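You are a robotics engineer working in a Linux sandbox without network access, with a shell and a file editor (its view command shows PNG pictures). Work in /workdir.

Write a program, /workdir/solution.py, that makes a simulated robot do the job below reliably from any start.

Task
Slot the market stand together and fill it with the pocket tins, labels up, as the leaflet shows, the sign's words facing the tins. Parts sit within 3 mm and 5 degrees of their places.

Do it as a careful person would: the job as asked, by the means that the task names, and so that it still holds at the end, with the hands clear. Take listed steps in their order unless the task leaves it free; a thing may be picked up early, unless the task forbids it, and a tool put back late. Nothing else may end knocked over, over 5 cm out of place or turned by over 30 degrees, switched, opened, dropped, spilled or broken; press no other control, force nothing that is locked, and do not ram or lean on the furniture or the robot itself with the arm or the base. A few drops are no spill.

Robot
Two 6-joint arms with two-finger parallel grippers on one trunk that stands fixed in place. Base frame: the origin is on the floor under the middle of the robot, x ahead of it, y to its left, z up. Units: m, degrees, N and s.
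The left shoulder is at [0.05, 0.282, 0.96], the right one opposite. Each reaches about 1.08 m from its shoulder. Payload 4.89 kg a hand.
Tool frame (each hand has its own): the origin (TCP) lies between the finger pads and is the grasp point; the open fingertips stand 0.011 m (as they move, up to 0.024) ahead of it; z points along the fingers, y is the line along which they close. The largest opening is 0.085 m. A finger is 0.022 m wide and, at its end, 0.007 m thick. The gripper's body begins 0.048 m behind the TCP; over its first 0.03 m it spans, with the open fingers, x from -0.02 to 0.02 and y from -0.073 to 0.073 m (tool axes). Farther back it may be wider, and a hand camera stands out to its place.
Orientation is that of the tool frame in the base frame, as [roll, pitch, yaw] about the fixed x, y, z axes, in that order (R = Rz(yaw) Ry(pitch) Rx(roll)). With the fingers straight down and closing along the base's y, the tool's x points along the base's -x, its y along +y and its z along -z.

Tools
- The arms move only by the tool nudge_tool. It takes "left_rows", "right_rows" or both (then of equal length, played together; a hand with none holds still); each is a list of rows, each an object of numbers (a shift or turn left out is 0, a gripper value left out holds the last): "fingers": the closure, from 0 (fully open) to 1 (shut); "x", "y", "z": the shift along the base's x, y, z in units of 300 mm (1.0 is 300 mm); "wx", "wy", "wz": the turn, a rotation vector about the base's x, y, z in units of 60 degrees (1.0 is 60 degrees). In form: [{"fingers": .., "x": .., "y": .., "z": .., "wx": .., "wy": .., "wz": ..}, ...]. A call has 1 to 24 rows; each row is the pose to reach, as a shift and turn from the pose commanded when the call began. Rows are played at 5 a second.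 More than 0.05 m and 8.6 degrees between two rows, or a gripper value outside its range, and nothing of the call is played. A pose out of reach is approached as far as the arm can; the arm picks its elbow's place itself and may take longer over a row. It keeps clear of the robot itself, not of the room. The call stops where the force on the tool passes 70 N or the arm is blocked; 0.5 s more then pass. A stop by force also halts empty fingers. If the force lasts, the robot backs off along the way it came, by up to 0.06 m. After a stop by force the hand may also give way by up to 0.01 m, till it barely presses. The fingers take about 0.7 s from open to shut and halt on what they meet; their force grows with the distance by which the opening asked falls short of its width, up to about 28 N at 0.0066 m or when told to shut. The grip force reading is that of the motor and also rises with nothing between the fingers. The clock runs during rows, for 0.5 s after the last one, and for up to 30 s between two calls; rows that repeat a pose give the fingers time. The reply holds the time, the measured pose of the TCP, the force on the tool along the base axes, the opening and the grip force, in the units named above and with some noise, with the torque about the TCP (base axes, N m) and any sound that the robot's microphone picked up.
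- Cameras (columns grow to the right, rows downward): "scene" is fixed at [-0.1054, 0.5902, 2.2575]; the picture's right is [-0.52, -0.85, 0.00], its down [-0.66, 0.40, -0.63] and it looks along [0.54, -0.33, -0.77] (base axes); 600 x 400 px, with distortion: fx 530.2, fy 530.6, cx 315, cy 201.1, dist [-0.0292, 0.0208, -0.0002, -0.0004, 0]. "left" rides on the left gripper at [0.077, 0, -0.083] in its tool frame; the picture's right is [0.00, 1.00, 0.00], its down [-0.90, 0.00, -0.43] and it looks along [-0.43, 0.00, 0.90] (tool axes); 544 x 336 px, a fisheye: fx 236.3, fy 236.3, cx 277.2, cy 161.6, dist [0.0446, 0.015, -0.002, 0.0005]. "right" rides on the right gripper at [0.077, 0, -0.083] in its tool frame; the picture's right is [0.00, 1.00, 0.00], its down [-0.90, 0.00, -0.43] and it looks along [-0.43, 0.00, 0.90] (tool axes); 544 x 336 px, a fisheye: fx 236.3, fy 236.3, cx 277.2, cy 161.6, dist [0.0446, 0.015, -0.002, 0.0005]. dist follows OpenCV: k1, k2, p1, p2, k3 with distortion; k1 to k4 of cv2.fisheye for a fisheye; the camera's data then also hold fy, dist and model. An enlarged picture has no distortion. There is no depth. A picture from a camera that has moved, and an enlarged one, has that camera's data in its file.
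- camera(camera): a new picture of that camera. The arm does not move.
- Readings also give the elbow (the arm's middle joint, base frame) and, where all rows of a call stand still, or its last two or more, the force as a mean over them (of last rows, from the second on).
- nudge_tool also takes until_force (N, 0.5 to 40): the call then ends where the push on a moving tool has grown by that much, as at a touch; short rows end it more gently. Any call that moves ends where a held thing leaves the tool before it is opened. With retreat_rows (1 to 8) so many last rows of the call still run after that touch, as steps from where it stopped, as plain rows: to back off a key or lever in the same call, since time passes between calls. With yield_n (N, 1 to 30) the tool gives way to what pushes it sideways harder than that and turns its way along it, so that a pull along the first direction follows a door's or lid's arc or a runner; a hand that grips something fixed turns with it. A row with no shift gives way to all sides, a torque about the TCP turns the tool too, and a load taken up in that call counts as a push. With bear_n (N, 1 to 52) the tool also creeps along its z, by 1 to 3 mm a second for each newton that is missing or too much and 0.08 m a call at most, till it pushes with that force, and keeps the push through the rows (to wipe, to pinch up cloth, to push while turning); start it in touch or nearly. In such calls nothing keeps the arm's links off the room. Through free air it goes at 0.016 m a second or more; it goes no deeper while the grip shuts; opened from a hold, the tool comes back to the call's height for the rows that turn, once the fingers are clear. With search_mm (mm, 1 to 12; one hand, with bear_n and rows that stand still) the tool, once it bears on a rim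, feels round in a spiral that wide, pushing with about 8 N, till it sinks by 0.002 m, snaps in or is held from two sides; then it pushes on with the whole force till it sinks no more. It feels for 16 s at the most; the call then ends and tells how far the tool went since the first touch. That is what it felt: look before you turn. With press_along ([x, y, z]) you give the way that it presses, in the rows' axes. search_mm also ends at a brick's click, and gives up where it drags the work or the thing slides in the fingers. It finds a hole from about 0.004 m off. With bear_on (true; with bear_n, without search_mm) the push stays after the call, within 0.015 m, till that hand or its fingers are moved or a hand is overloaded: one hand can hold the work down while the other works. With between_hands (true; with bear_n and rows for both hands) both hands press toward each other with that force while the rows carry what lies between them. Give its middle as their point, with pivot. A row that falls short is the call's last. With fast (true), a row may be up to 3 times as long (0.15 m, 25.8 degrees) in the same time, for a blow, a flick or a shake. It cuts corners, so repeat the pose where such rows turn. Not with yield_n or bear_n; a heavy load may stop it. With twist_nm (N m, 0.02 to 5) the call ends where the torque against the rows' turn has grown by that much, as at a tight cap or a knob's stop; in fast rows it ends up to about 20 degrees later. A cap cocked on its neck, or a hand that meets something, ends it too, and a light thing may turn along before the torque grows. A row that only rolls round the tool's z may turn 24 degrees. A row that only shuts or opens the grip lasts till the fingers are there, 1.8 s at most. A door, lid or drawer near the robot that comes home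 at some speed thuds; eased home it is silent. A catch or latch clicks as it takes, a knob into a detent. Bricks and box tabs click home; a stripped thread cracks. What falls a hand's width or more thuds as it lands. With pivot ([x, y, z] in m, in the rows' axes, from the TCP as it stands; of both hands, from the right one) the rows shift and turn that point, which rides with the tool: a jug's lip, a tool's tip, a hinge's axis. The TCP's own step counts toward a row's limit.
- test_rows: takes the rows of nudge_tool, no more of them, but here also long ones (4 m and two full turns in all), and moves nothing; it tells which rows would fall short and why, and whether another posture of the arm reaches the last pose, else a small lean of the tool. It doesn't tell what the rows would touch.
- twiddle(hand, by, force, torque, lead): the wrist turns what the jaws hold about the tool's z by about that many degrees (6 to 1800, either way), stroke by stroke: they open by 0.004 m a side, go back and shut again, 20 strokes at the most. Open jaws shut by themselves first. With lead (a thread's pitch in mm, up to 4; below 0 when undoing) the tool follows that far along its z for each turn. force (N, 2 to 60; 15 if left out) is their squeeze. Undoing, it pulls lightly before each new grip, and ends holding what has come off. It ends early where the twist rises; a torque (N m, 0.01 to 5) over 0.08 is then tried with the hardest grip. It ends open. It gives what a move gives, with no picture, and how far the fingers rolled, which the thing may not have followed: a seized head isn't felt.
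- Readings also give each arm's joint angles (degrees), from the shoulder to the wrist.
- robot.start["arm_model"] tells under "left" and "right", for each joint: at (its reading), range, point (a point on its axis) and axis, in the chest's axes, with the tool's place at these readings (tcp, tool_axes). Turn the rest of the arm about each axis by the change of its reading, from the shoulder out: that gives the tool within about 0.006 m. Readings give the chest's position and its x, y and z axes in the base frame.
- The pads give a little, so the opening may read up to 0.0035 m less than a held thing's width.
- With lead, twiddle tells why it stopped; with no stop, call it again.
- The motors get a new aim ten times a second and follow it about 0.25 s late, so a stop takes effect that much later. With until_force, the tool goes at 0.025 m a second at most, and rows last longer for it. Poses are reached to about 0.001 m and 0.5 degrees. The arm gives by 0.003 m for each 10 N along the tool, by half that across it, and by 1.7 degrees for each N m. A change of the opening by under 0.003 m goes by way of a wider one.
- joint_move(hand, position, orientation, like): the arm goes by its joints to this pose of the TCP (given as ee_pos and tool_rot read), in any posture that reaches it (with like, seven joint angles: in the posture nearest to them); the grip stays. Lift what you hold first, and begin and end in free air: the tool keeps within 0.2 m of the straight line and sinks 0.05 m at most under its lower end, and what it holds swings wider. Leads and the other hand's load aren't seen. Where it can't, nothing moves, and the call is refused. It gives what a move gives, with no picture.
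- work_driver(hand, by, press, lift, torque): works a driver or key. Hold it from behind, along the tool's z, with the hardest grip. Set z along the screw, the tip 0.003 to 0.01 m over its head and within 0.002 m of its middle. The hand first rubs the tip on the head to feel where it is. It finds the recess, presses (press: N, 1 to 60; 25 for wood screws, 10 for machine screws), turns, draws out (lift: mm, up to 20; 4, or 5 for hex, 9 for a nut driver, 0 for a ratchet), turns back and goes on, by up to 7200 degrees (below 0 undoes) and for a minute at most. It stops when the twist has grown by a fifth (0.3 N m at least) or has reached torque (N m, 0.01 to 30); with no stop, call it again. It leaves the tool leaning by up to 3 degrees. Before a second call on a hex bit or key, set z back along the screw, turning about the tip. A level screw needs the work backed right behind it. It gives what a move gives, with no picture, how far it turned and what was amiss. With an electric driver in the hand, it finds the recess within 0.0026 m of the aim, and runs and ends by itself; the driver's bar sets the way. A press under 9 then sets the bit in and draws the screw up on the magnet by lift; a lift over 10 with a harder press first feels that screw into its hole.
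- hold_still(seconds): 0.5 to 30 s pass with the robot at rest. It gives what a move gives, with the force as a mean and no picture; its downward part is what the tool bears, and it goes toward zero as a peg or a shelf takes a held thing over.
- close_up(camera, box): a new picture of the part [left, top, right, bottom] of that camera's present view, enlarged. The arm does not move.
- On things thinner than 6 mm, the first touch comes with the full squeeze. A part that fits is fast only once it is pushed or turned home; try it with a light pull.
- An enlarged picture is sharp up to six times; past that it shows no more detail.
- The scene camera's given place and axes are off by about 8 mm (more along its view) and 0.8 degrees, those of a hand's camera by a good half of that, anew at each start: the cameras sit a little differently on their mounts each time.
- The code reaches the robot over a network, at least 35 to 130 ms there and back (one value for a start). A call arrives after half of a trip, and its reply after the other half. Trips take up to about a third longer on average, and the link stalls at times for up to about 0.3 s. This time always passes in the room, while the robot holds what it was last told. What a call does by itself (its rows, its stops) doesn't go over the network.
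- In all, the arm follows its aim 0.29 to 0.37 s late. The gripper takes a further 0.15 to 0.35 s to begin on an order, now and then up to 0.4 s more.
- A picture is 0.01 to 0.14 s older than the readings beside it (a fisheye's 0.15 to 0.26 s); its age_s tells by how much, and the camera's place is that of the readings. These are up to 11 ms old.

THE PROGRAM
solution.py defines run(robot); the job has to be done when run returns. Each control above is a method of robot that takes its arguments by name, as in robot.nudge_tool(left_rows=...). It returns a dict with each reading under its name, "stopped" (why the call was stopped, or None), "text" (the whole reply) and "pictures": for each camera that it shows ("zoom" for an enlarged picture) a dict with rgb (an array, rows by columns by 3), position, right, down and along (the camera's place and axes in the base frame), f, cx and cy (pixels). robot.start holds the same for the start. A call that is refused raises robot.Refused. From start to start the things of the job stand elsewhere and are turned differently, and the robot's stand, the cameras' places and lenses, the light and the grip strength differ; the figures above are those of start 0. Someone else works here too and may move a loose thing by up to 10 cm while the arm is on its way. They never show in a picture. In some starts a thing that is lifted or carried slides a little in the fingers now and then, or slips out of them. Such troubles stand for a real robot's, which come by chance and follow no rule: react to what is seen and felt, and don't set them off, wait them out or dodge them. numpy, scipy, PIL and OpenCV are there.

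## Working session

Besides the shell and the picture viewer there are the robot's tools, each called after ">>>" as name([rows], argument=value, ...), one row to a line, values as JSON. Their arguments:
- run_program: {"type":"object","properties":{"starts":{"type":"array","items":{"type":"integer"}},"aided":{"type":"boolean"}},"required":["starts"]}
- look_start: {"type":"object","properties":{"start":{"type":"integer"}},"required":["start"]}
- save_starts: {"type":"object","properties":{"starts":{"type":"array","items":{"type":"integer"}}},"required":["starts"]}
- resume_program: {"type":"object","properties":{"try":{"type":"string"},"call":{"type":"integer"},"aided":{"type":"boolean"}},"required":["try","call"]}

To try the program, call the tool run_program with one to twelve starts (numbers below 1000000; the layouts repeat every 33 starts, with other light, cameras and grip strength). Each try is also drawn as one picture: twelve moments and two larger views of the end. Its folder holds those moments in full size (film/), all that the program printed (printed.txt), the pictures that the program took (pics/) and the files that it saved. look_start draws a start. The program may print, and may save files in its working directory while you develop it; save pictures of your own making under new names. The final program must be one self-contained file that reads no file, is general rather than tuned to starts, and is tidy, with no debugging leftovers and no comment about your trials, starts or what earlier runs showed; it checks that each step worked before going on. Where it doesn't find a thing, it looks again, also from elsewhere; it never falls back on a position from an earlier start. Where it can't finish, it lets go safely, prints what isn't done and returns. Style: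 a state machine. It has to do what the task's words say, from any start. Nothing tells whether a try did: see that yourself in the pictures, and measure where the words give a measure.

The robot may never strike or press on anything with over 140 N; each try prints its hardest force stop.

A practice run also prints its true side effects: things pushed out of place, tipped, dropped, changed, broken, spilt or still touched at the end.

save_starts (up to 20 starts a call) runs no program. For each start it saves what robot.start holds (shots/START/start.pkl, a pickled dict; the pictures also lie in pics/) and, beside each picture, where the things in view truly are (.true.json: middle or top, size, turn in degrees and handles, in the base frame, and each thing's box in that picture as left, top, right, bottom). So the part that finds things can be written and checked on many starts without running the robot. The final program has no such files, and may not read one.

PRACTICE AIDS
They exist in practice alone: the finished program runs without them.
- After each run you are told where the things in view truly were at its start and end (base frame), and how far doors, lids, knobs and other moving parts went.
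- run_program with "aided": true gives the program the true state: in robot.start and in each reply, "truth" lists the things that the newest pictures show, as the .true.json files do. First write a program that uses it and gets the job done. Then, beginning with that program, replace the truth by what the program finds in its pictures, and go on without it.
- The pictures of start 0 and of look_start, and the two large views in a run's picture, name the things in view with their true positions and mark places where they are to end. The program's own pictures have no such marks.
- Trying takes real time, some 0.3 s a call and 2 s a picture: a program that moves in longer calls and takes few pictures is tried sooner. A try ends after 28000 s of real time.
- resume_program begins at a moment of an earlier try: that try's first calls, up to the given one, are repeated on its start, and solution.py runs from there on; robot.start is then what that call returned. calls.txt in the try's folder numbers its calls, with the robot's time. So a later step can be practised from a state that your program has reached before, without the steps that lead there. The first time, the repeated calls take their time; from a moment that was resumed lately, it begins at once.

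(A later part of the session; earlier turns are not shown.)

```bash
cd /workdir && cat src/c_arm.py src/d_world.py
```

```text
# ---------------------------------------------------------------- the arms

LINK_RADIUS, BERTH = 0.06, 0.19
ROWS_PER_CALL = 21
SETTLED = 1.4 * MM


class Halted(Exception):
    """A move through free air was stopped."""

    def __init__(self, arm, reason):
        super().__init__(reason)
        self.arm = arm


@functools.lru_cache(maxsize=None)
def hand_skin(opening_mm):
    boxes = np.vstack([gripper_boxes(opening_mm * MM), CAMERA_BOXES])
    fine = boxes[:, 1, 2] > -0.01
    return np.vstack([skin(boxes[fine], 5 * MM), skin(boxes[~fine], 13 * MM)])


def bare_hand(opening):
    """Points on the hand, in the tool frame."""
    return hand_skin(round(opening / MM))


def loaded_hand(shape, grip):
    """Points on the hand and on the thing that it holds, in the tool frame."""
    return np.vstack([bare_hand(shape.width(grip)), carry(inverse(grip), shape.skin)])


def steps(start, end, length=0.04, angle=7.5):
    """Poses along the straight way from start (left out) to end."""
    distance, degrees = gap_between(start, end)
    count = max(1, int(np.ceil(max(distance / length, degrees / angle))))
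    move, rotation = end[:3, 3] - start[:3, 3], rotation_between(start, end)
    return [placed(twist(np.r_[0, 0, 0, part * rotation]) @ start, start[:3, 3] + part * move)
            for part in np.arange(1, count + 1) / count]


class Arm:
    """One arm with its hand's camera. Each arm keeps its own measure of where the desk frame is."""

    def __init__(self, robot, name):
        def length(vector, axis):
            return np.linalg.norm(np.cross(vector, axis))

        self.robot, self.name, self.reading = robot, name, robot.start
        model, chest = robot.start["arm_model"][name], np.array(robot.start["chest position"])
        joints, tcp = np.array(model["point"]), np.array(model["tcp"])
        across, fingers = np.array(model["axis"][1]), np.array(model["tool_axes"][2])
        self.base = chest + joints[0]
        self.upper, self.fore = length(joints[3] - joints[1], across), length(joints[4] - joints[3], across)
        self.link, self.hand = length(joints[6] - joints[5], fingers), (tcp - joints[5]) @ fingers
        self.offset = (joints[5] - joints[0]) @ across
        self.lens = {key: value for key, value in robot.start["pictures"][name].items() if key != "rgb"}
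        self.aim = self.measured()
        self.eye, self.desk, self.calibrated = inverse(self.aim) @ camera_pose(self.lens), np.eye(4), False
        self.pad_offset = None  # how far along the tool's y the camera sees the middle between the pads

    # What the arm reads.

    def read(self, key):
        return np.array(self.reading[f"{self.name}_{key}"], float)

    def measured(self):
        return placed(turn("xyz", self.read("tool_rot")), self.read("ee_pos"))

    @property
    def pose(self):
        return inverse(self.desk) @ self.measured()

    @property
    def target(self):
        """The pose that the arm was last told to take."""
        return inverse(self.desk) @ self.aim

    @property
    def opening(self):
        return float(np.clip(self.read("grip_width"), 0, FULL_OPENING))

    @property
    def force(self):
        return self.read("force") @ self.desk[:3, :3]

    # Where the arm can go.

    def outward(self, position):
        """The level direction from the arm's base to a position."""
        direction = (position - carry(inverse(self.desk), self.base)) * (1, 1, 0)
        return direction / np.linalg.norm(direction)

    def bearing(self, position):
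        x, y, _ = self.outward(position)
        return np.degrees(np.arctan2(y, x))

    def posture(self, pose, wrist_limit=168):
        """The reach left to spare at a pose (below zero if it can't be taken), and points along the links."""
        x, y, z, position = (self.desk @ pose)[:3].T
        wrist = position - self.hand * z - self.base
        radius = np.hypot(*wrist[:2])
        if radius < 0.24:
            return -MM, None
        angle = np.arctan2(wrist[1], wrist[0]) - np.arcsin(self.offset / radius)
        across = np.array([-np.sin(angle), np.cos(angle), 0])
        link = np.cross(z, across)
        bend = np.linalg.norm(link) + 1e-9
        link /= bend
        end = wrist - self.link * link - self.offset * across
        span = np.linalg.norm(end)
        spare = self.upper + self.fore - span
        if spare < 0 or span < 0.25 or bend < 0.3 or abs(np.arctan2(link @ y, -link @ x)) > np.radians(wrist_limit):
            return min(spare, -MM), None
        along = (self.upper ** 2 - self.fore ** 2 + span ** 2) / (2 * span)
        elbow = (along * end + np.sqrt(self.upper ** 2 - along ** 2) * np.cross(end, across)) / span
        links = np.vstack([np.linspace(elbow, end, 6), np.linspace(end, wrist - self.link * link, 3)[1:], wrist])
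        return spare, carry(inverse(self.desk), links + self.base)

    @property
    def solids(self):
        """The hand and, roughly, the links, where they now are."""
        links = self.posture(self.pose)[1]
        boxes = [] if links is None else [Solid(cubes(links, LINK_RADIUS))]
        return [Solid(np.vstack([gripper_boxes(self.opening), CAMERA_BOXES]), self.pose), *boxes]

    @property
    def berth(self):
        """The room round the upper arm that the robot keeps the other arm out of."""
        return Solid(cubes(carry(inverse(self.desk), np.linspace(self.base, self.read("elbow"), 4)), BERTH))

    def room(self, pose, bulk, solids):
        """The spare reach, and the clearance of the links and of the hand's bulk (points in the tool frame)."""
        spare, links = self.posture(pose)
        if spare < SPARE_REACH:
            return spare, -1.0
        return spare, min(clearance(carry(pose, bulk), solids), clearance(links, solids, 0.1) - LINK_RADIUS)

    def route(self, start, goal, bulk, solids, margin=0.018):
        """Corners of a clear way to the goal, the lowest that is found; None if there is none."""
        ends = [(end[:3, 3], self.room(end, bulk, solids)[1]) for end in (start, goal)]

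        def clear(a, b):
            for pose in steps(a, b, 0.015, 5)[::-1]:
                needed = min(margin, *(max(free, -0.05) - 1.5 * MM + 0.2 * np.linalg.norm(pose[:3, 3] - at) for at, free in ends))
                if self.room(pose, bulk, solids)[1] < needed:
                    return False
            return True

        def raised(pose, height, pull):
            return shift(*(max(height - pose[2, 3], 0) * UP - pull * self.outward(pose[:3, 3]))) @ pose

        if self.posture(goal)[0] < SPARE_REACH:
            return None
        if clear(start, goal):
            return [goal]
        lowest = min(start[2, 3], goal[2, 3])
        for height in lowest + np.array([0.03, 0.06, 0.09, 0.12, 0.16, 0.2, 0.25, 0.3]):
            pulls = (0, 0.03, 0.07, 0.14)
            firsts = [p for p in (raised(start, height, pull) for pull in pulls) if clear(start, p)]
            lasts = [p for p in (raised(goal, height, pull) for pull in pulls) if firsts and clear(goal, p)]
            for first, last in itertools.product(firsts, lasts):
                if clear(first, last):
                    return [first, last, goal]
            for first, last, swing in itertools.product(firsts[-1:], lasts[-1:], (0, -45, 45)):
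                middle = (first[:3, 3] + last[:3, 3]) / 2
                neutral = placed(hand_pose(self.bearing(middle) + swing, 20), middle)
                if clear(first, neutral) and clear(neutral, last):
                    return [first, neutral, last, goal]
        return self.route(start, goal, bulk, solids, margin / 2) if margin > 0.005 else None

    def vantages(self, point, heading, tilt, distance, bulk, solids):
        """Free poses from which the camera looks at a point, beginning with the nearest to the one asked for."""
        aside = np.cross(self.outward(point), UP)
        changes = itertools.product((0, 0.04, 0.08, 0.13), (0, -20, 20, -40, 40, -65, 65, -90, 90), range(0, 50, 7))
        for farther, swing, lean in sorted(changes, key=lambda change: np.abs(change) @ (250, 0.6, 1)):
            pose = twist(np.r_[0, 0, 0, np.radians(lean) * aside]) @ hand_pose(heading + swing, tilt)
            pose = placed(pose, point - carry(pose @ self.eye, (0, 0, distance + farther)))
            spare, free = self.room(pose, bulk, solids)
            if spare > 0.015 and free > 0.02 and (pose @ self.eye)[2, 2] < -0.4:
                yield pose

    # Moving.

    def play(self, poses, opening=None, **options):
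        """Play poses as rows; gives the reason if the move was stopped. The fingers narrow first, or widen last."""
        grips = [{}] * len(poses)
        if opening is not None:
            first = len(poses) - 3 if opening > self.opening else 0
            grips[first:] = [{"fingers": float(np.clip(1 - opening / FULL_OPENING, 0, 1))}] * len(poses[first:])
        for first in range(0, len(poses), ROWS_PER_CALL):
            aims = [self.desk @ pose for pose in poses[first:first + ROWS_PER_CALL]]
            moves = [np.r_[(aim - self.aim)[:3, 3] / 0.3, np.degrees(rotation_between(self.aim, aim)) / 60] for aim in aims]
            rows = [dict(zip(("x", "y", "z", "wx", "wy", "wz"), move.tolist()), **grip)
                    for move, grip in zip(moves, grips[first:])]
            self.reading = self.robot.nudge_tool(**{f"{self.name}_rows": rows}, **options)
            stopped = self.reading["stopped"]
            if not stopped and "as far as the arm can" in self.reading["text"]:
                stopped = gap_between(self.measured(), aims[-1])[0] > 2.5 * MM and "the rows fell short"
            if stopped:
                self.aim = self.stopped_aim([self.aim, *aims], stopped)
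                return stopped
            self.aim = self.measured() if options.keys() & {"yield_n", "bear_n"} else aims[-1]
        return None

    def stopped_aim(self, aims, reason):
        """What the arm is told to hold after a stop: a pose on the rows' line, or else the one it has."""
        measured = self.measured()
        if "row's line" not in reason:
            return measured
        line = [pose for a, b in zip(aims, aims[1:]) for pose in [a, *steps(a, b, 0.2 * MM, 0.1)]]
        return min(line, key=lambda pose: gap_between(pose, measured)[0])

    def follow(self, corners, opening=None, length=0.04):
        """Go through free air by these corners and come to rest."""
        poses = [self.target]
        for corner in corners:
            poses += steps(poses[-1], corner, length)
            poses.append(corner)
        stopped = self.play(poses[1:] + [corners[-1]], opening)
        if stopped:
            raise Halted(self, stopped)

    def creep(self, *corners):
        """A short, slow move, after which the order held is checked against where the hand is; gives the miss."""
        self.follow(corners, length=0.006)
        miss = gap_between(self.aim, self.measured())[0]
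        share = 0.3 if miss < SETTLED else 0.85
        change = twist(np.r_[0, 0, 0, 0.3 * rotation_between(self.aim, self.measured())])
        self.aim = placed(change @ self.aim, ((1 - share) * self.aim + share * self.measured())[:3, 3])
        return miss

    def settle(self, goal):
        """Creep to a pose in free air, again if the hand ends up beside it."""
        for _ in range(3):
            if self.creep(goal) < SETTLED:
                break

    def feel(self, goal, force, length, **options):
        """Move toward a goal until something resists; tells whether something did."""
        return self.play(steps(self.target, goal, length, 1) + [goal], until_force=force, **options)

    def set_fingers(self, opening):
        self.play([self.target] * 3, opening)

    # Looking.

    def look(self, points):
        """An enlarged picture that holds these points."""
        local = carry(inverse(self.pose @ self.eye), points)
        flat = np.clip(local[:, :2] / np.maximum(local[:, 2:], 0.02), -1.3, 1.3)
        half = np.clip(np.ptp(flat, axis=0).max() / 2 + 0.04, 0.2, 1.1)
        u, v = np.clip((flat.min(0) + flat.max(0)) / 2, (half - 1.4, -0.6), (1.4 - half, 0.6))
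        corners = distort(self.lens, np.array([[u - half, v, 1], [u + half, v, 1]]))
        box = [corners[0, 0], corners[:, 1].mean() - 8, corners[1, 0], corners[:, 1].mean() + 8]
        picture = self.robot.close_up(camera=self.name, box=[int(round(b)) for b in box])["pictures"]["zoom"]
        return View(picture, self.pose, self.eye, self.opening)

    def calibrate(self, sightings, plinth):
        """Find the camera's true seat and the desk frame from views of the plinth, each with its pose as fitted."""
        matches = []
        for view, pose in sightings:
            index, found, normals, strength, _ = view.match(PLINTH, pose, 0.8 * MM)
            seen = strength > 0
            matches.append((view, PLINTH.points[index[seen]], found[seen], normals[seen]))

        def changes(x):
            return self.eye @ twist(x[:6]), twist(np.r_[x[6:9], 0, 0, x[9]])

        def errors(x):
            eye, desk = changes(x)
            parts = [x[:6] / 0.02]
            for view, points, found, normals in matches:
                local = carry(inverse(view.tool @ eye) @ desk @ plinth, points)
                parts.append(np.sum((view.centre + view.f * local[:, :2] / local[:, 2:] - found) * normals, 1))
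            return np.concatenate(parts)

        rough = least_squares(errors, np.zeros(10), x_scale=0.01).x
        result = least_squares(errors, rough, x_scale=0.01, loss="cauchy", f_scale=0.4)
        self.calibrated = np.median(np.abs(result.fun)) < 0.6
        log(self.name, "calibration", result.x[:3] * 1e3, np.degrees(result.x[3:6]), "residual %.2f" % np.median(np.abs(result.fun)))  #dev
        if self.calibrated:
            self.eye, desk = changes(result.x)
            self.desk = self.desk @ desk


# ---------------------------------------------------------------- what stands on the desk

LEAFLET = Solid(boxes_mm((195, 560, -300, 250, -22, 40), (210, 560, -300, 250, -22, 270)))
ROOM = [Solid(boxes_mm((-240, 560, -610, 620, -60, -22))),  # the desk
        Solid(boxes_mm((-900, 560, -700, -602, -60, 900))),  # the wall beside it
        Solid(boxes_mm((-900, 560, 582, 900, -60, 142), (-900, 560, 700, 900, 142, 260),
                       (-220, 120, 700, 1000, 142, 540))),  # the counter on its other side, and what stands on it
        LEAFLET]
UNSEEN = Solid(boxes_mm((-240, 200, -610, 620, -22, 140)))
LOW_THINGS = Solid(boxes_mm((-240, 200, -610, 620, -22, 8)))
RACK = boxes_mm((-78, -52, -14, 14, 0, 13), (52, 78, -14, 14, 0, 13))
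FIXTURES = {  # what a part comes on, in the part's frame
    SIDE: (RACK, boxes_mm((-140, 132, -71, 211, -9, 0))),
    SIGN: (RACK, boxes_mm((-136, 136, -19, 263, -9, 0))),
    SHELF: (boxes_mm((-64, -51, -45, 45, -8, 0), (51, 64, -45, 45, -8, 0)),)}
SPOTS = [(-0.03, -0.40), (-0.03, -0.20), (-0.10, 0.03), (0.0, 0.28)]
MORE_SPOTS = [(0.04, -0.25), (-0.14, -0.25), (-0.14, -0.48), (0.08, -0.48), (-0.14, 0.0), (0.05, 0.0),
              (-0.12, 0.22), (0.08, 0.22), (0.0, 0.42)]
SPINS = {SIDE: (0,), SHELF: (0, 180), SIGN: (0,), TIN: range(0, 360, 15)}  # turns that leave a thing the same
REST_Z = {SIDE: MAT_Z, SHELF: MAT_Z + 8 * MM, SIGN: MAT_Z}


class Thing:
    def __init__(self, shape, pose, colour=None):
        self.shape, self.pose, self.colour = shape, pose, colour
        self.place, self.failed = None, []  # the tool's poses of grasps that came to nothing

    @property
    def solid(self):
        return Solid(self.shape.boxes, self.pose)

    @property
    def middle(self):
        return carry(self.pose, self.shape.middle)

    def outline(self, margin=0.0):
        return carry(self.pose, corners_of(self.shape.boxes, margin))


class Place:
    """Where a thing belongs: on the plinth, or on what fills the places below it."""

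    def __init__(self, name, shape, spot, depth, below=(), colour=None):
        self.name, self.shape, self.spot, self.depth = name, shape, spot, depth
        self.below, self.colour, self.thing, self.tries = below, colour, None, 0

    @property
    def rise(self):
        """How much too high a thing lies that has not gone in."""
        return self.depth

    def home(self):
        points = [carry(place.thing.pose, self.spot) for place in self.below]
        if self.shape is SIDE:
            return self.below[0].thing.pose @ shift(*self.spot)
        if self.shape is TIN:
            return shift(*points[0])
        x, y, _ = points[1] - points[0]
        return shift(*np.mean(points, axis=0)) @ turn("z", np.degrees(np.arctan2(y, x)))

    def holds(self, pose):
        """Whether a thing at this pose sits here."""
        home = self.home()
        x, y, z = carry(pose, self.shape.middle) - carry(home, self.shape.middle)
        angle = min(gap_between(pose, home @ turn("z", spin))[1] for spin in SPINS[self.shape])
        return np.hypot(x, y) < 4.5 * MM and abs(z) < 3 * MM and (tilt_of(pose) < 4.5 if self.shape.round else angle < 2.5)

    def cradles(self, pose):
        """Whether a thing at this pose has only to be slid home."""
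        return False

    def fill(self, thing):
        thing.pose = placed(thing.pose, [*thing.pose[:2, 3], self.home()[2, 3]])
        thing.place, self.thing = self, thing

    def empty(self):
        self.thing.place, self.thing = None, None


class Forks(Place):
    """The sign's place: the slots in the sides' posts. Its own notches then drop over the slots' floors."""

    rise = NOTCH

    def __init__(self, sides):
        super().__init__("sign", SIGN, (FORK_X, 0, SIGN_SEAT), FORK_TOP - SIGN_SEAT, sides)

    def notches(self, pose):
        """How far the notches of a sign at this pose are from where they belong: along it, across it and up."""
        points = np.array([(-GROOVE_Y, 0, 0), (GROOVE_Y, 0, 0)])
        return carry(inverse(self.home()) @ pose, points) - points

    def cradles(self, pose):
        return (np.abs(self.notches(pose)) < (12 * MM, 4 * MM, NOTCH + 4 * MM)).all()


class Rest(Place):
    """A spot at which a thing is set down for the time being."""

    def __init__(self, shape, pose):
        super().__init__("rest", shape, pose, 13 * MM if shape in (SIDE, SIGN) else 2 * MM)

    def home(self):
        return self.spot


def places_on(plinth):
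    """The places in the leaflet's order."""
    ground = Place("plinth", PLINTH, None, 0)
    ground.thing = plinth
    sides = [Place(f"{name} side", SIDE, (GROOVE_X, y, -GROOVE_DEPTH), GROOVE_DEPTH, [ground])
             for name, y in (("left", GROOVE_Y), ("right", -GROOVE_Y))]
    shelves = [Place(f"{name} shelf", SHELF, (x, 0, z), TAB_HEIGHT, sides)
               for name, (x, z) in zip(("lowest", "middle", "top"), TABS)]
    tins = [Place(f"{colour} tin {number}", TIN, (x, 0, POCKET_FLOOR), 11 * MM - POCKET_FLOOR, [shelf], colour)
            for colour, shelf in zip(ROW_COLOURS, shelves) for number, x in enumerate(POCKETS, 1)]
    return sides + shelves + tins + [Forks(sides)]


def label_of(pose, view, solids=()):
    """Which salve the label at this pose stands for; None if no printed label is seen there."""
    x, y = np.mgrid[-16:17:1.0, -16:17:1.0].reshape(2, -1)
    points = carry(pose, np.c_[x, y, np.full_like(x, 19)][np.hypot(x, y) < 16.5] * MM)
    points = points[view.shows(points, solids)]
    if len(points) < 300:
        return None
    colours = view.colours(points)
    r, g, b = np.median(colours, axis=0)
    darkest = colours[:, np.argmin((r, g, b))]
    printed = (np.percentile(darkest, 96) - np.median(darkest)) / max(r, g, b)
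    log("label", pose[:3, 3] * 1e3, (r, g, b), "printed %.2f" % printed, level=2)  #dev
    if printed < 0.1:
        return None
    return "lavender" if b > g else "comfrey" if g > r else "calendula"


def faced(pose, view, solids=()):
    """The sign's pose, turned round if need be so that its lettered face, bordered in green, is where the view shows it."""
    x, z = np.mgrid[-110:111:2.0, 16:61:2.0].reshape(2, -1)
    eye = carry(inverse(pose), view.camera[:3, 3])
    points = carry(pose, np.c_[x, np.full_like(x, np.copysign(3, eye[1])), z] * MM)
    points = points[view.shows(points, solids)]
    if len(points) < 600 or abs(eye[1]) < 0.2 * np.linalg.norm(eye):
        return pose
    r, g, _ = view.colours(points).T
    log("sign face", np.sign(eye[1]), "%.2f" % np.mean(g > r), len(points))  #dev
    return pose if (np.mean(g > r) > 0.1) == (eye[1] < 0) else pose @ turn("z", 180)


class Desk:
    """The things that have been seen, and the fixtures that hold them."""

    def __init__(self):
        self.plinth = Thing(PLINTH, np.eye(4))
        self.things, self.fixtures = [], []
        self.places, self.surveyed = places_on(self.plinth), False

    def solids(self, *without):
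        return [thing.solid for thing in [self.plinth, *self.things] if thing not in without]

    @property
    def stand(self):
        return [self.plinth] + [thing for thing in self.things if thing.place]

    def loose(self, shape, colour=None):
        return [t for t in self.things if t.shape is shape and not t.place and colour in (None, t.colour)]

    def count(self, shape, colour=None):
        return sum(t.shape is shape and colour in (None, t.colour) for t in self.things)

    def missing(self):
        wanted = [(SIDE, None, 2), (SHELF, None, 3), (SIGN, None, 1)] + [(TIN, c, 3) for c in ROW_COLOURS]
        return {shape for shape, colour, number in wanted if self.count(shape, colour) < number}

    def move_stand(self, pose):
        """The plinth is at this pose, and what is on it has gone along."""
        change = pose @ inverse(self.plinth.pose)
        for thing in self.stand:
            thing.pose = change @ thing.pose

    def is_free(self, shape, pose):
        """Whether a thing could be at this pose without being inside a known one."""
        shrink = 7 * MM if shape.round else 3 * MM
        reach = np.ptp(shape.skin, axis=0) / 2
        core = shape.middle + np.maximum(1 - shrink / reach, 0) * (shape.skin - shape.middle)
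        return clearance(carry(pose, core), [LEAFLET, *self.solids()]) > 0

    def add(self, thing):
        if not self.surveyed:
            self.fixtures += [Solid(boxes, thing.pose) for boxes in FIXTURES.get(thing.shape, ())]
        self.things.append(thing)

    def refind(self, thing, view):
        """The best fit of a thing near where it was last seen."""
        guesses, sigma = [thing.pose], (5, 5, 3, 1, 1, 3)
        if thing.shape is TIN:
            sigma, at = (5, 5, 8, 15, 15, 0), thing.pose[:2, 3]
            guesses += [guess for z in thing.pose[2, 3] + np.array([-0.006, 0.006])
                        for guess in scan(TIN, [shift(z=z)], [view], at - 0.014, at + 0.014, 2 * MM, 1)]
        fits = [fit_pose(thing.shape, guess, [view], sigma, 4 * MM, self.solids(thing)) for guess in guesses]
        return max(fits, key=lambda fit: fit.count)

    def notice(self, shape, view, spot, radius):
        """Add the things of this shape that a view shows near a spot."""
        front = -0.24 if shape is TIN else -0.21
        low, high = np.maximum(spot[:2] - radius, (front, -0.6)), np.minimum(spot[:2] + radius, (0.2, 0.6))
        if shape is TIN:
            turns, sigma = [shift(z=z) for z in (DESK_Z, MAT_Z)], (5, 5, 4, 8, 8, 0)
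            guesses = scan(shape, turns, [view], low, high, 2.5 * MM, 24)
            for base in self.stand if self.surveyed else ():
                outline = base.outline(0.01)
                if base.shape in (PLINTH, SHELF) and (outline[:, :2].min(0) < high).all() and (outline[:, :2].max(0) > low).all():
                    turns = [shift(z=carry(base.pose, base.shape.skin)[:, 2].max() - depth) for depth in (0, 5 * MM)]
                    guesses += scan(shape, turns, [view], outline[:, :2].min(0), outline[:, :2].max(0), 2.5 * MM, 6)
        else:
            headings = range(-180, 180, 3) if self.surveyed else range(-12, 13, 3)
            turns, sigma = [shift(z=REST_Z[shape]) @ turn("z", a) for a in headings], (5, 5, 3, 0.5, 0.3, 3)
            guesses = scan(shape, turns, [view], low, high, 4 * MM, 8)
        for _ in range(2):
            fits = [fit_pose(shape, guess, [view], sigma, 4 * MM, self.solids()) for guess in guesses
                    if self.is_free(shape, guess)]
            known = len(self.things)
            for fit in sorted(fits, key=lambda fit: -fit.count):
                log("candidate", shape.name, ps(fit.pose), "%.2f" % fit.support, fit.count, level=2)  #dev
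                if not (fit.good(0.62, 30) if shape is TIN else fit.good(0.68, 100)) or not self.is_free(shape, fit.pose):
                    continue
                colour = label_of(fit.pose, view, self.solids()) if shape is TIN else None
                if colour or shape is not TIN:
                    self.add(Thing(shape, fit.pose, colour))
                    log("found", shape.name, colour or "", ps(fit.pose), "%.2f" % fit.support, fit.count)  #dev
            if len(self.things) == known or shape is TIN:
                break
```

```bash
cd /workdir && cat src/e_plan.py
```

```text
# ---------------------------------------------------------------- choosing a grasp

LIFT = 0.04
HOVER = 0.022  # how high over its place's mouth a thing is brought
PLAY = {SIDE: 0.018, SHELF: 0.012, SIGN: 0.02, TIN: 0.016}  # how much wider than the thing the hand opens
RELEASE_PLAY = 0.007
LEAN_COST = 2.0
LEANS = {SIDE: (0,), SHELF: (0, 2, 4, 6), SIGN: (0, 2, 4, 6, 7, 8, 9, 10, 12, 14), TIN: (0,)}


def back(tool, distance):
    return tool @ shift(z=-distance)


def standoff(shape, grip):
    """How far the hand has to draw back along its fingers to be clear of the thing."""
    x, _, z = carry(inverse(grip), shape.skin).T
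    return max(0.05, 0.04 - z[np.abs(x) < 0.022].min())


def grip_options(shape):
    """Ways to hold a thing: what each costs, and the tool's pose in the thing's frame."""
    tip = fingertip(np.ptp(shape.spans[1]))
    for heading, tilt in itertools.product((0, 180), range(-65, 66, 5)):
        hand, sine, cosine = hand_pose(heading, tilt), abs(np.sin(np.radians(tilt))), np.cos(np.radians(tilt))
        if shape is TIN and heading == 0 and abs(tilt) <= 45:
            edge = np.clip(0.2 * tilt, -6, 6) * MM
            for cost, height in ((0, 7 * MM), (3, 11 * MM)):
                height += (11 * MM - abs(edge)) * sine
                yield cost + 0.1 * abs(tilt - 10), shift(z=height) @ hand @ shift(-edge, 0, -tip)
        elif shape is SIDE and abs(tilt) <= 45:
            for z in (58, 64, 70, 82):
                yield 0.1 * abs(tilt - 15) + 0.25 * (z - 58), shift(25 * MM, 0, z * MM) @ hand
        elif shape is SHELF and heading == 0 and abs(tilt) <= 55:
            for x in (0, -15, 15, -30, 30):
                yield 0.1 * (abs(tilt) + abs(x)), shift(x * MM, 0, tip * cosine + 11 * MM * sine - 4 * MM) @ hand
        elif shape is SIGN:
            for x, z in itertools.product(range(-100, 101, 20), (30, 38, 46, 52, 58)):
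                yield 0.06 * (abs(tilt) + abs(x)) + 0.2 * (z - 30), shift(x * MM, 0, z * MM) @ hand


@functools.lru_cache(maxsize=None)
def grips(shape):
    """The grips in which only the pads touch the thing, cheapest first."""
    options = [(cost, grip) for cost, grip in grip_options(shape)
               if clearance(carry(grip, bare_hand(shape.width(grip) + 0.012)), [Solid(shape.boxes)]) > 3 * MM]
    return sorted(options, key=lambda option: option[0])


def centred(shape, grip, pad_offset):
    """A grip once the fingers have shut: they centre the thing, and its y axis is the line along which they close."""
    if shape.round:
        grip = turn("z", -heading_of(grip)) @ grip
    closing = grip[:3, 1] * np.sign(grip[1, 1])
    grip = placed(twist(np.r_[0, 0, 0, np.cross(closing, (0, 1, 0))]) @ grip, grip[:3, 3] * (1, 0, 1))
    return grip @ shift(y=-pad_offset)


def find_in_hand(shape, grip, views, solids, pads_known):
    """The fit of a held thing, which may have slid down or swivelled between the pads; the holding hand's view is first."""
    tool, sigma = views[0].tool, (3, 0.5, 3, 0.3, 4, 0.3)
    tools = [tool @ shift(y=y * MM) for y in ((0,) if pads_known else range(-3, 4))]
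    fit = max((fit_pose(shape, at @ inverse(grip), views, sigma, 1.2 * MM, solids) for at in tools), key=lambda fit: fit.count)
    if fit.support > 0.78:
        return fit
    drop, fits = 0.01 + 0.3 * np.ptp(shape.skin[:, 2]), []
    for at, swivels in itertools.product(tools[1::2] or tools, np.arange(-32.5, 33, 2.5).reshape(9, 3)):
        turns = [at @ turn("y", swivel) @ inverse(grip) for swivel in swivels]
        for guess in scan(shape, turns, views[-1:], (-0.01, -drop), (0.01, 0.008), 1.5 * MM, 2, fit.pose[:3, [0, 2]].T):
            guess = fit_pose(shape, guess, views[-1:], sigma, 2.5 * MM, solids).pose
            fits.append(fit_pose(shape, guess, views, sigma, 1.2 * MM, solids))
    other = max(fits, key=lambda fit: fit.count * fit.support, default=fit)
    return other if other.support > fit.support + 0.1 and other.count > fit.count else fit


def leaning(place, lean):
    """A place's pose, tipped toward the robot about the line at which the thing enters."""
    home = place.home()
    pivot = home[:3, 3] + (place.depth - 5 * MM if place.shape is SIGN else 5 * MM) * UP
    return shift(*pivot) @ turn("y", -lean) @ shift(*-pivot) @ home


def strain(arm, poses, opening, solids, margin=0.8 * MM):
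    """What it costs the arm to pass these poses, the first being the one at work; infinite if it can't."""
    if any(arm.posture(pose, 150)[0] < SPARE_REACH + 2 * MM for pose in poses):
        return np.inf
    rooms = []
    for pose in poses:
        rooms.append(arm.room(pose, bare_hand(opening), solids))
        if rooms[-1][1] < margin:
            return np.inf
    spares, frees = np.array(rooms).T
    twisted = abs(wrap(heading_of(poses[0]) - arm.bearing(poses[0][:3, 3])))
    tight = max(0, 0.006 - frees[1:].min()) + max(0, 0.8 * MM - frees[0])
    return 120 * max(0, 0.04 - spares.min()) + 1500 * tight + 30 * (0.03 - frees[-1]) + 0.01 * twisted


def best_pick(arm, thing, grip, solids):
    """The cost and the tool's pose of the best way to take a thing with this grip."""
    options, clear = [], standoff(thing.shape, grip)
    for spin in SPINS[thing.shape]:
        tool = thing.pose @ turn("z", spin) @ grip
        poses = [tool, back(tool, 0.008), back(tool, 0.025), back(tool, clear), shift(z=LIFT) @ tool]
        gaps = [gap_between(tool, failed) for failed in thing.failed]
        repeats = sum(distance < 0.015 and angle < 20 for distance, angle in gaps)
        options.append((8 * repeats + strain(arm, poses, thing.shape.width(grip) + PLAY[thing.shape], solids), tool))
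    return min(options, key=lambda option: option[0])


def best_put(arm, place, grip, solids, margin=0.8 * MM):
    """The cost and the thing's pose of the best way to fill a place with this grip."""
    best, clear = (np.inf, place.home()), standoff(place.shape, grip)
    for lean, spin in itertools.product(LEANS[place.shape], SPINS[place.shape]):
        if LEAN_COST * lean < best[0]:
            seat = leaning(place, lean) @ turn("z", spin)
            tool = seat @ grip
            poses = [tool, back(tool, 0.008), seat @ shift(z=place.depth + HOVER) @ grip, back(tool, clear)]
            cost = LEAN_COST * lean + strain(arm, poses, place.shape.width(grip) + RELEASE_PLAY, solids, margin)
            best = min(best, (cost, seat), key=lambda option: option[0])
    return best


def plan_grasp(arm, thing, place, solids, limit=np.inf):
    """The cost and the tool's pose of the best grasp for bringing a thing to a place, if any costs under the limit."""
    best = None
    for cost, grip in grips(thing.shape):
        if cost < limit:
            more, tool = best_pick(arm, thing, grip, solids)
            cost += more
        if cost < limit:
            cost += best_put(arm, place, grip, solids)[0]
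        if cost < limit:
            limit, best = cost, tool
    return limit, best


def best_push(arm, sign, end, solids):
    """The cost and the tool's pose of the best way to touch an end of the sign with the edge of the shut fingers."""
    options = []
    for inward, lean, tilt in itertools.product((1, -1), range(-45, 46, 15), (20, 0)):
        hand = turn("x", lean) @ hand_pose(90 + 90 * end * inward, inward * tilt)
        tool = sign.pose @ shift(end * 114 * MM, 0, 42 * MM) @ hand @ shift(inward * 11 * MM, 0, -fingertip(0))
        pushed, beside = (shift(*end * way * sign.pose[:3, 0]) @ tool for way in (-0.012, 0.012))
        cost = strain(arm, [shift(z=-8 * MM) @ pushed, beside, back(beside, 0.05)], 0, solids)
        options.append((cost + 0.03 * abs(lean) - 0.1 * tilt, tool))
    return min(options, key=lambda option: option[0])


def next_aim(misses, slack):
    """The sideways offset at which a thing most likely goes in, given those at which it did not."""
    cell = 0.2 * MM
    grid = np.stack(np.meshgrid(*[np.arange(-15, 16) * cell] * 2, indexing="ij"), -1)
    belief = (1 + np.sum((grid / (0.7 * MM + 0.6 * np.array(slack))) ** 2, 2)) ** -3.0
    for miss in misses:
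        belief *= 1 - 0.8 * np.exp(-np.sum(((grid - miss) / slack) ** 4, 2))
    spread = np.hypot(0.6 * np.array(slack), 0.3 * MM) / cell
    chance = cv2.GaussianBlur(belief, (0, 0), spread[1], sigmaY=spread[0], borderType=cv2.BORDER_CONSTANT)
    return grid[np.unravel_index(chance.argmax(), chance.shape)]
```

```bash
cd /workdir && sed -n 1,300p src/f_job.py
```

```text
# ---------------------------------------------------------------- the job

SLACK = {SIDE: (0.7 * MM, 2 * MM), SHELF: (2 * MM, 2 * MM), TIN: (1.5 * MM, 1.5 * MM), SIGN: (30 * MM, 1.2 * MM)}
PECKS = 3  # tries to get a thing in between two looks at it
ASIDE = 3.5 * MM  # how far along from its notches the sign is first stood in the forks
MOST_TRIES, MOST_HALTS = 8, 12
OFFSET_LOOK = True


class State(enum.Enum):
    FIND_PLINTH = enum.auto()
    CALIBRATE = enum.auto()
    SURVEY = enum.auto()
    CHOOSE = enum.auto()
    SEARCH = enum.auto()
    INSPECT = enum.auto()
    APPROACH = enum.auto()
    GRASP = enum.auto()
    CARRY = enum.auto()
    ALIGN = enum.auto()
    SEAT = enum.auto()
    RELEASE = enum.auto()
    SLIDE = enum.auto()
    VERIFY = enum.auto()
    RECOVER = enum.auto()
    REVIEW = enum.auto()
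    FINISH = enum.auto()
    DONE = enum.auto()


class Job:
    def __init__(self, robot):
        self.robot = robot
        self.arms = [Arm(robot, name) for name in ("left", "right")]
        self.desk = Desk()
        self.state = State.FIND_PLINTH
        self.arm = self.place = self.thing = None  # who takes what where
        self.grip = None  # the tool's pose in the thing's frame
        self.origin = self.seat_pose = None  # the thing's pose where it was taken, and relative to its place's home
        self.sighting = self.last_seen = self.halted = None
        self.holding, self.misses, self.doubted, self.looks, self.halts = False, [], [], 0, 0

    def step(self):
        try:
            self.state = getattr(self, self.state.name.lower())()
        except Halted as halt:
            log("HALTED", halt)  #dev
            if self.state in (State.APPROACH, State.GRASP):
                self.thing.failed.append(self.thing.pose @ self.grip)
            self.halted, self.state = halt.arm, State.RECOVER
        except self.robot.Refused as refusal:
            print("Refused:", refusal)
            self.state = State.DONE if self.state is State.FINISH else State.RECOVER

    # Getting about.

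    def other(self, arm):
        return self.arms[1 - self.arms.index(arm)]

    def nearest_arms(self, point):
        return sorted(self.arms, key=lambda arm: np.linalg.norm(carry(arm.desk, point) - arm.base))

    def carries(self, arm):
        return self.holding and arm is self.arm

    def bulk(self, arm, opening=FULL_OPENING):
        return loaded_hand(self.thing.shape, self.grip) if self.carries(arm) else bare_hand(opening)

    def fixed(self, *without):
        """What is in the way of either arm."""
        without += (self.thing,) if self.holding else ()
        solids = [*ROOM, *self.desk.fixtures, *self.desk.solids(*without)]
        return solids if self.desk.surveyed else solids + [UNSEEN]

    def obstacles(self, arm):
        other = self.other(arm)
        return self.fixed() + other.solids + ([self.thing.solid, other.berth] if self.carries(other) else [])

    def travel(self, arm, goal, opening=FULL_OPENING):
        """Go to a pose if there is a clear way; an empty hand may first have to draw back."""
        bulk, solids = self.bulk(arm, min(opening, arm.opening)), self.obstacles(arm) + [LOW_THINGS]
        corners = arm.route(arm.target, goal, bulk, solids)
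        if self.carries(arm):
            if corners:
                arm.follow(corners, length=0.03)
            return bool(corners)
        drawn_back = back(arm.target, 0.06)
        if not corners and arm.room(drawn_back, bulk, solids)[1] > arm.room(arm.target, bulk, solids)[1]:
            corners = arm.route(drawn_back, goal, bulk, solids)
            corners = corners and [drawn_back, *corners]
        if corners:
            arm.follow(corners, opening)
        return bool(corners)

    def park(self, arm):
        position = arm.base + (0.38, 0.6 * arm.offset, 0.14)
        goal = inverse(arm.desk) @ placed(hand_pose(0, 0), position)
        return gap_between(arm.pose, goal)[0] < 0.01 or self.travel(arm, goal)

    def view(self, arm, point, swing, tilt, distance, radius):
        """Look at the surroundings of a point, from a side given by swing; None if the arm can't get there."""
        if not self.carries(self.other(arm)):
            self.park(self.other(arm))
        poses = arm.vantages(point, arm.bearing(point) + swing, tilt, distance, self.bulk(arm), self.obstacles(arm))
        if not any(self.travel(arm, pose) for pose in itertools.islice(poses, 3)):
            return None
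        axes = (arm.pose @ arm.eye)[:3, :2].T
        return arm.look(point + radius * np.vstack([axes, -axes]))

    # Finding the way round the desk.

    def sight_plinth(self, arm, swing, tilt, distance, slack, depths=(0,)):
        """A view of the plinth and its pose there, if it is within slack of where it is thought to be."""
        pose = self.desk.plinth.pose
        view = self.view(arm, pose[:3, 3], swing, tilt, distance, 0.165 + slack / 2)
        if view is None:
            return None
        headings, at = np.arange(-5, 5.1, 2.5) if slack < 0.1 else np.arange(-45, 46, 3), pose[:2, 3]
        guesses = [guess for z in depths for guess in
                   scan(PLINTH, [shift(z=z) @ turn("z", heading_of(pose) + a) for a in headings], [view],
                        at - slack - 0.01, at + slack + 0.01, 4 * MM, 1)]
        solids = self.desk.solids(self.desk.plinth)
        fits = [fit_pose(PLINTH, guess, [view], (10, 10, 20, 1, 1, 3), 5 * MM, solids) for guess in guesses]
        fit = max(fits, key=lambda fit: fit.count, default=None)
        log(arm.name, "plinth", fit and (ps(fit.pose), round(fit.support, 2), fit.count))  #dev
        return (view, fit.pose) if fit and fit.good(0.6, 100) else None

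    def follow_stand(self, arm):
        """Look for the plinth anew, in case it was moved; tells whether it was found."""
        for swing in (0, -40, 40):
            sighting = self.sight_plinth(arm, swing, 0, 0.42, 0.12)
            if sighting:
                self.desk.move_stand(shift(*sighting[1][:2, 3]) @ turn("z", heading_of(sighting[1])))
                return True
        return False

    def find_plinth(self):
        pictures = list(self.robot.start["pictures"].values())
        for _ in range(3):
            for rough in spot_plinth(pictures):
                for arm in self.arms:
                    arm.desk = rough
                arm = self.nearest_arms(np.zeros(3))[0]
                sighting = self.sight_plinth(arm, 0, 0, 0.44, 0.072, np.arange(-0.072, 0.073, 0.012))
                if sighting:
                    for arm in self.arms:
                        arm.desk = rough @ placed(turn("z", heading_of(sighting[1])), sighting[1][:3, 3])
                    return State.CALIBRATE
            for arm in self.arms:
                self.park(arm)
            pictures = [self.robot.camera(camera=name)["pictures"][name] for name in ("scene", "left", "right")]
        return State.FINISH

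    def calibrate(self):
        for arm in self.nearest_arms(np.zeros(3)):
            if arm.calibrated or np.linalg.norm(arm.desk[:2, 3] - arm.base[:2]) > 1.03:
                continue
            sightings = []
            for swing, tilt, distance in 2 * [(-55, 0, 0.32), (0, -18, 0.3), (55, 0, 0.32), (0, 22, 0.34),
                                              (-30, 15, 0.36), (30, 15, 0.36)]:
                sighting = self.sight_plinth(arm, swing, tilt, distance, 0.024, np.arange(-0.024, 0.025, 0.012))
                if sighting and gap_between(sighting[1], self.desk.plinth.pose)[0] < 0.02:
                    sightings.append(sighting)
                elif self.follow_stand(arm):
                    sightings = []
                if len(sightings) >= 4:
                    arm.calibrate(sightings[-4:], self.desk.plinth.pose)
                if arm.calibrated:
                    break
            log(arm.name, "desk", ps(arm.desk))  #dev
            if arm.calibrated and not self.other(arm).calibrated:
                self.other(arm).desk = arm.desk
        return State.SURVEY if any(arm.calibrated for arm in self.arms) else State.FINISH

    def scout(self, spot, swing, distance=0.37):
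        """Look down on a spot of the desk for the things that are missing."""
        point = np.array([*spot, MAT_Z])
        views = (self.view(arm, point, swing, -5, distance, 0.62 * distance)
                 for arm in self.nearest_arms(point) if arm.calibrated)
        view = next(filter(None, views), None)
        for shape in (SIDE, SIGN, SHELF, TIN):
            if view and shape in self.desk.missing():
                self.desk.notice(shape, view, point, 0.26 if shape is TIN else 0.16)

    def survey(self):
        for spot in SPOTS[::-1] if self.arms[0].pose[0, 3] > self.arms[1].pose[0, 3] else SPOTS:
            self.scout(spot, 0)
        self.desk.surveyed = True
        return State.CHOOSE

    def search(self):
        """Look for what is missing: first where it was last seen, then all over the desk."""
        wanted, known = (self.place.shape, self.place.colour), len(self.desk.loose(self.place.shape, self.place.colour))
        near = [] if self.last_seen is None else [(self.last_seen[:2], swing) for swing in (0, -50, 50)]
        swing = (0, -45, 45)[self.place.tries % 3]
        for spot, swing in near + [(spot, swing) for spot in MORE_SPOTS]:
            self.scout(spot, swing, 0.33)
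            if len(self.desk.loose(*wanted)) > known:
                break
        self.last_seen = None
        return State.CHOOSE

    def lose_track(self):
        self.last_seen = self.thing.middle
        self.desk.things.remove(self.thing)
        return State.SEARCH

    # Taking a thing.

    def choose(self):
        self.place = next((place for place in self.desk.places if not place.thing), None)
        if self.place is None:
            return State.REVIEW
        self.place.tries += 1
        if self.place.tries > MOST_TRIES:
            return State.FINISH
        best, last_arm = np.inf, self.arm
        for thing in self.desk.loose(self.place.shape, self.place.colour):
            if self.place.cradles(thing.pose):
                self.thing = thing
                return State.SLIDE
            for arm in self.nearest_arms(thing.middle):
                reach = np.linalg.norm((carry(arm.desk, thing.middle) - arm.base)[:2])
                extra = 0.6 * (arm is not last_arm) + 12 * max(0, reach - 0.7)
                extra += 25 * (0.6 - abs(thing.pose[1, 3])) * (thing.shape is SHELF)
                if arm.calibrated:
                    cost, tool = plan_grasp(arm, thing, self.place, self.fixed(thing), best - extra)
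                    if tool is not None:
                        best, self.arm, self.thing, self.grip = cost + extra, arm, thing, inverse(thing.pose) @ tool
        log(self.place.name, "cost %.1f" % best, best < np.inf and (self.arm.name, ps(self.thing.pose), ps(self.grip)))  #dev
        return State.INSPECT if best < np.inf else State.SEARCH

    def inspect(self):
        """Look at the thing from one side, and settle on the grasp."""
        arm, thing = self.arm, self.thing
        facing = wrap(heading_of(thing.pose @ self.grip) - arm.bearing(thing.middle))
        swing = facing - np.copysign(45, facing)
        small = thing.shape is TIN
        view = self.view(arm, thing.middle, swing, 10, 0.19 if small else 0.28, 0.08 if small else 0.14)
        fit = view and self.desk.refind(thing, view)
        log("inspect", fit and (ps(fit.pose), round(fit.support, 2), fit.count))  #dev
        if not fit or not fit.good() or (small and label_of(fit.pose, view) != thing.colour):
            return self.lose_track()
        thing.pose, self.sighting = faced(fit.pose, view, self.desk.solids(thing)) if thing.shape is SIGN else fit.pose, view
        if self.place.holds(thing.pose):
            self.place.fill(thing)
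            return State.CHOOSE
        self.desk.notice(TIN, view, thing.middle, 0.1)
        _, tool = plan_grasp(arm, thing, self.place, self.fixed(thing))
        if tool is None:
            return State.CHOOSE
        self.grip = inverse(thing.pose) @ tool
        return State.APPROACH

    def approach(self):
        arm, thing = self.arm, self.thing
        waiting = back(thing.pose @ self.grip, standoff(thing.shape, self.grip))
        if not self.travel(arm, waiting, thing.shape.width(self.grip) + PLAY[thing.shape]):
            thing.failed.append(thing.pose @ self.grip)
            return State.CHOOSE
        view = arm.look(thing.outline(0.01))
        sigma = (3, 3, 3, 6, 6, 0) if thing.shape is TIN else (3, 3, 3, 1, 1, 2)
        solids = self.desk.solids(thing)
        fit = fit_pose(thing.shape, thing.pose, [self.sighting, view], sigma, 2 * MM, solids)
        log("approach", ps(fit.pose), np.round(fit.shares, 2) * 100, fit.count, ps(self.grip))  #dev
        if not fit.good() and not fit_pose(thing.shape, fit.pose, [view], np.array(sigma) / 3, 1.5 * MM, solids).good(0.7):
            return self.lose_track()
        thing.pose = fit.pose
        return State.GRASP

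    def grasps_it(self):
        return abs(self.arm.opening - self.thing.shape.width(self.grip)) < 3.5 * MM

    def grasp(self):
        arm, thing = self.arm, self.thing
        tool = thing.pose @ self.grip @ shift(y=-(arm.pad_offset or 0))
        arm.settle(back(tool, 0.03))
        stopped = arm.feel(tool, 6, 0.004)
        log("grasp", stopped, ps(inverse(tool) @ arm.pose), arm.force)  #dev
        miss = gap_between(arm.pose, tool)[0]
        if not stopped and miss > SETTLED:
            arm.settle(tool)
        if not stopped or miss < 3 * MM:
            arm.set_fingers(0)
            log("closed", arm.opening * 1e3, arm.read("grip_force"), arm.force)  #dev
            self.holding = self.grasps_it()
        if not self.holding:
            self.withdraw(PLAY[thing.shape])
            return self.lose_track()
        self.grip = centred(thing.shape, inverse(thing.pose) @ arm.pose, arm.pad_offset or 0)
        self.origin, self.looks = arm.pose @ inverse(self.grip), 0
        arm.follow([shift(z=LIFT) @ arm.target], length=0.008)
        log("lifted", arm.opening * 1e3, arm.force)  #dev
        return State.CARRY

    def withdraw(self, play):
        self.arm.set_fingers(self.thing.shape.width(self.grip) + play)
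        self.holding = False
        self.arm.follow([back(self.arm.target, standoff(self.thing.shape, self.grip))], length=0.015)
```

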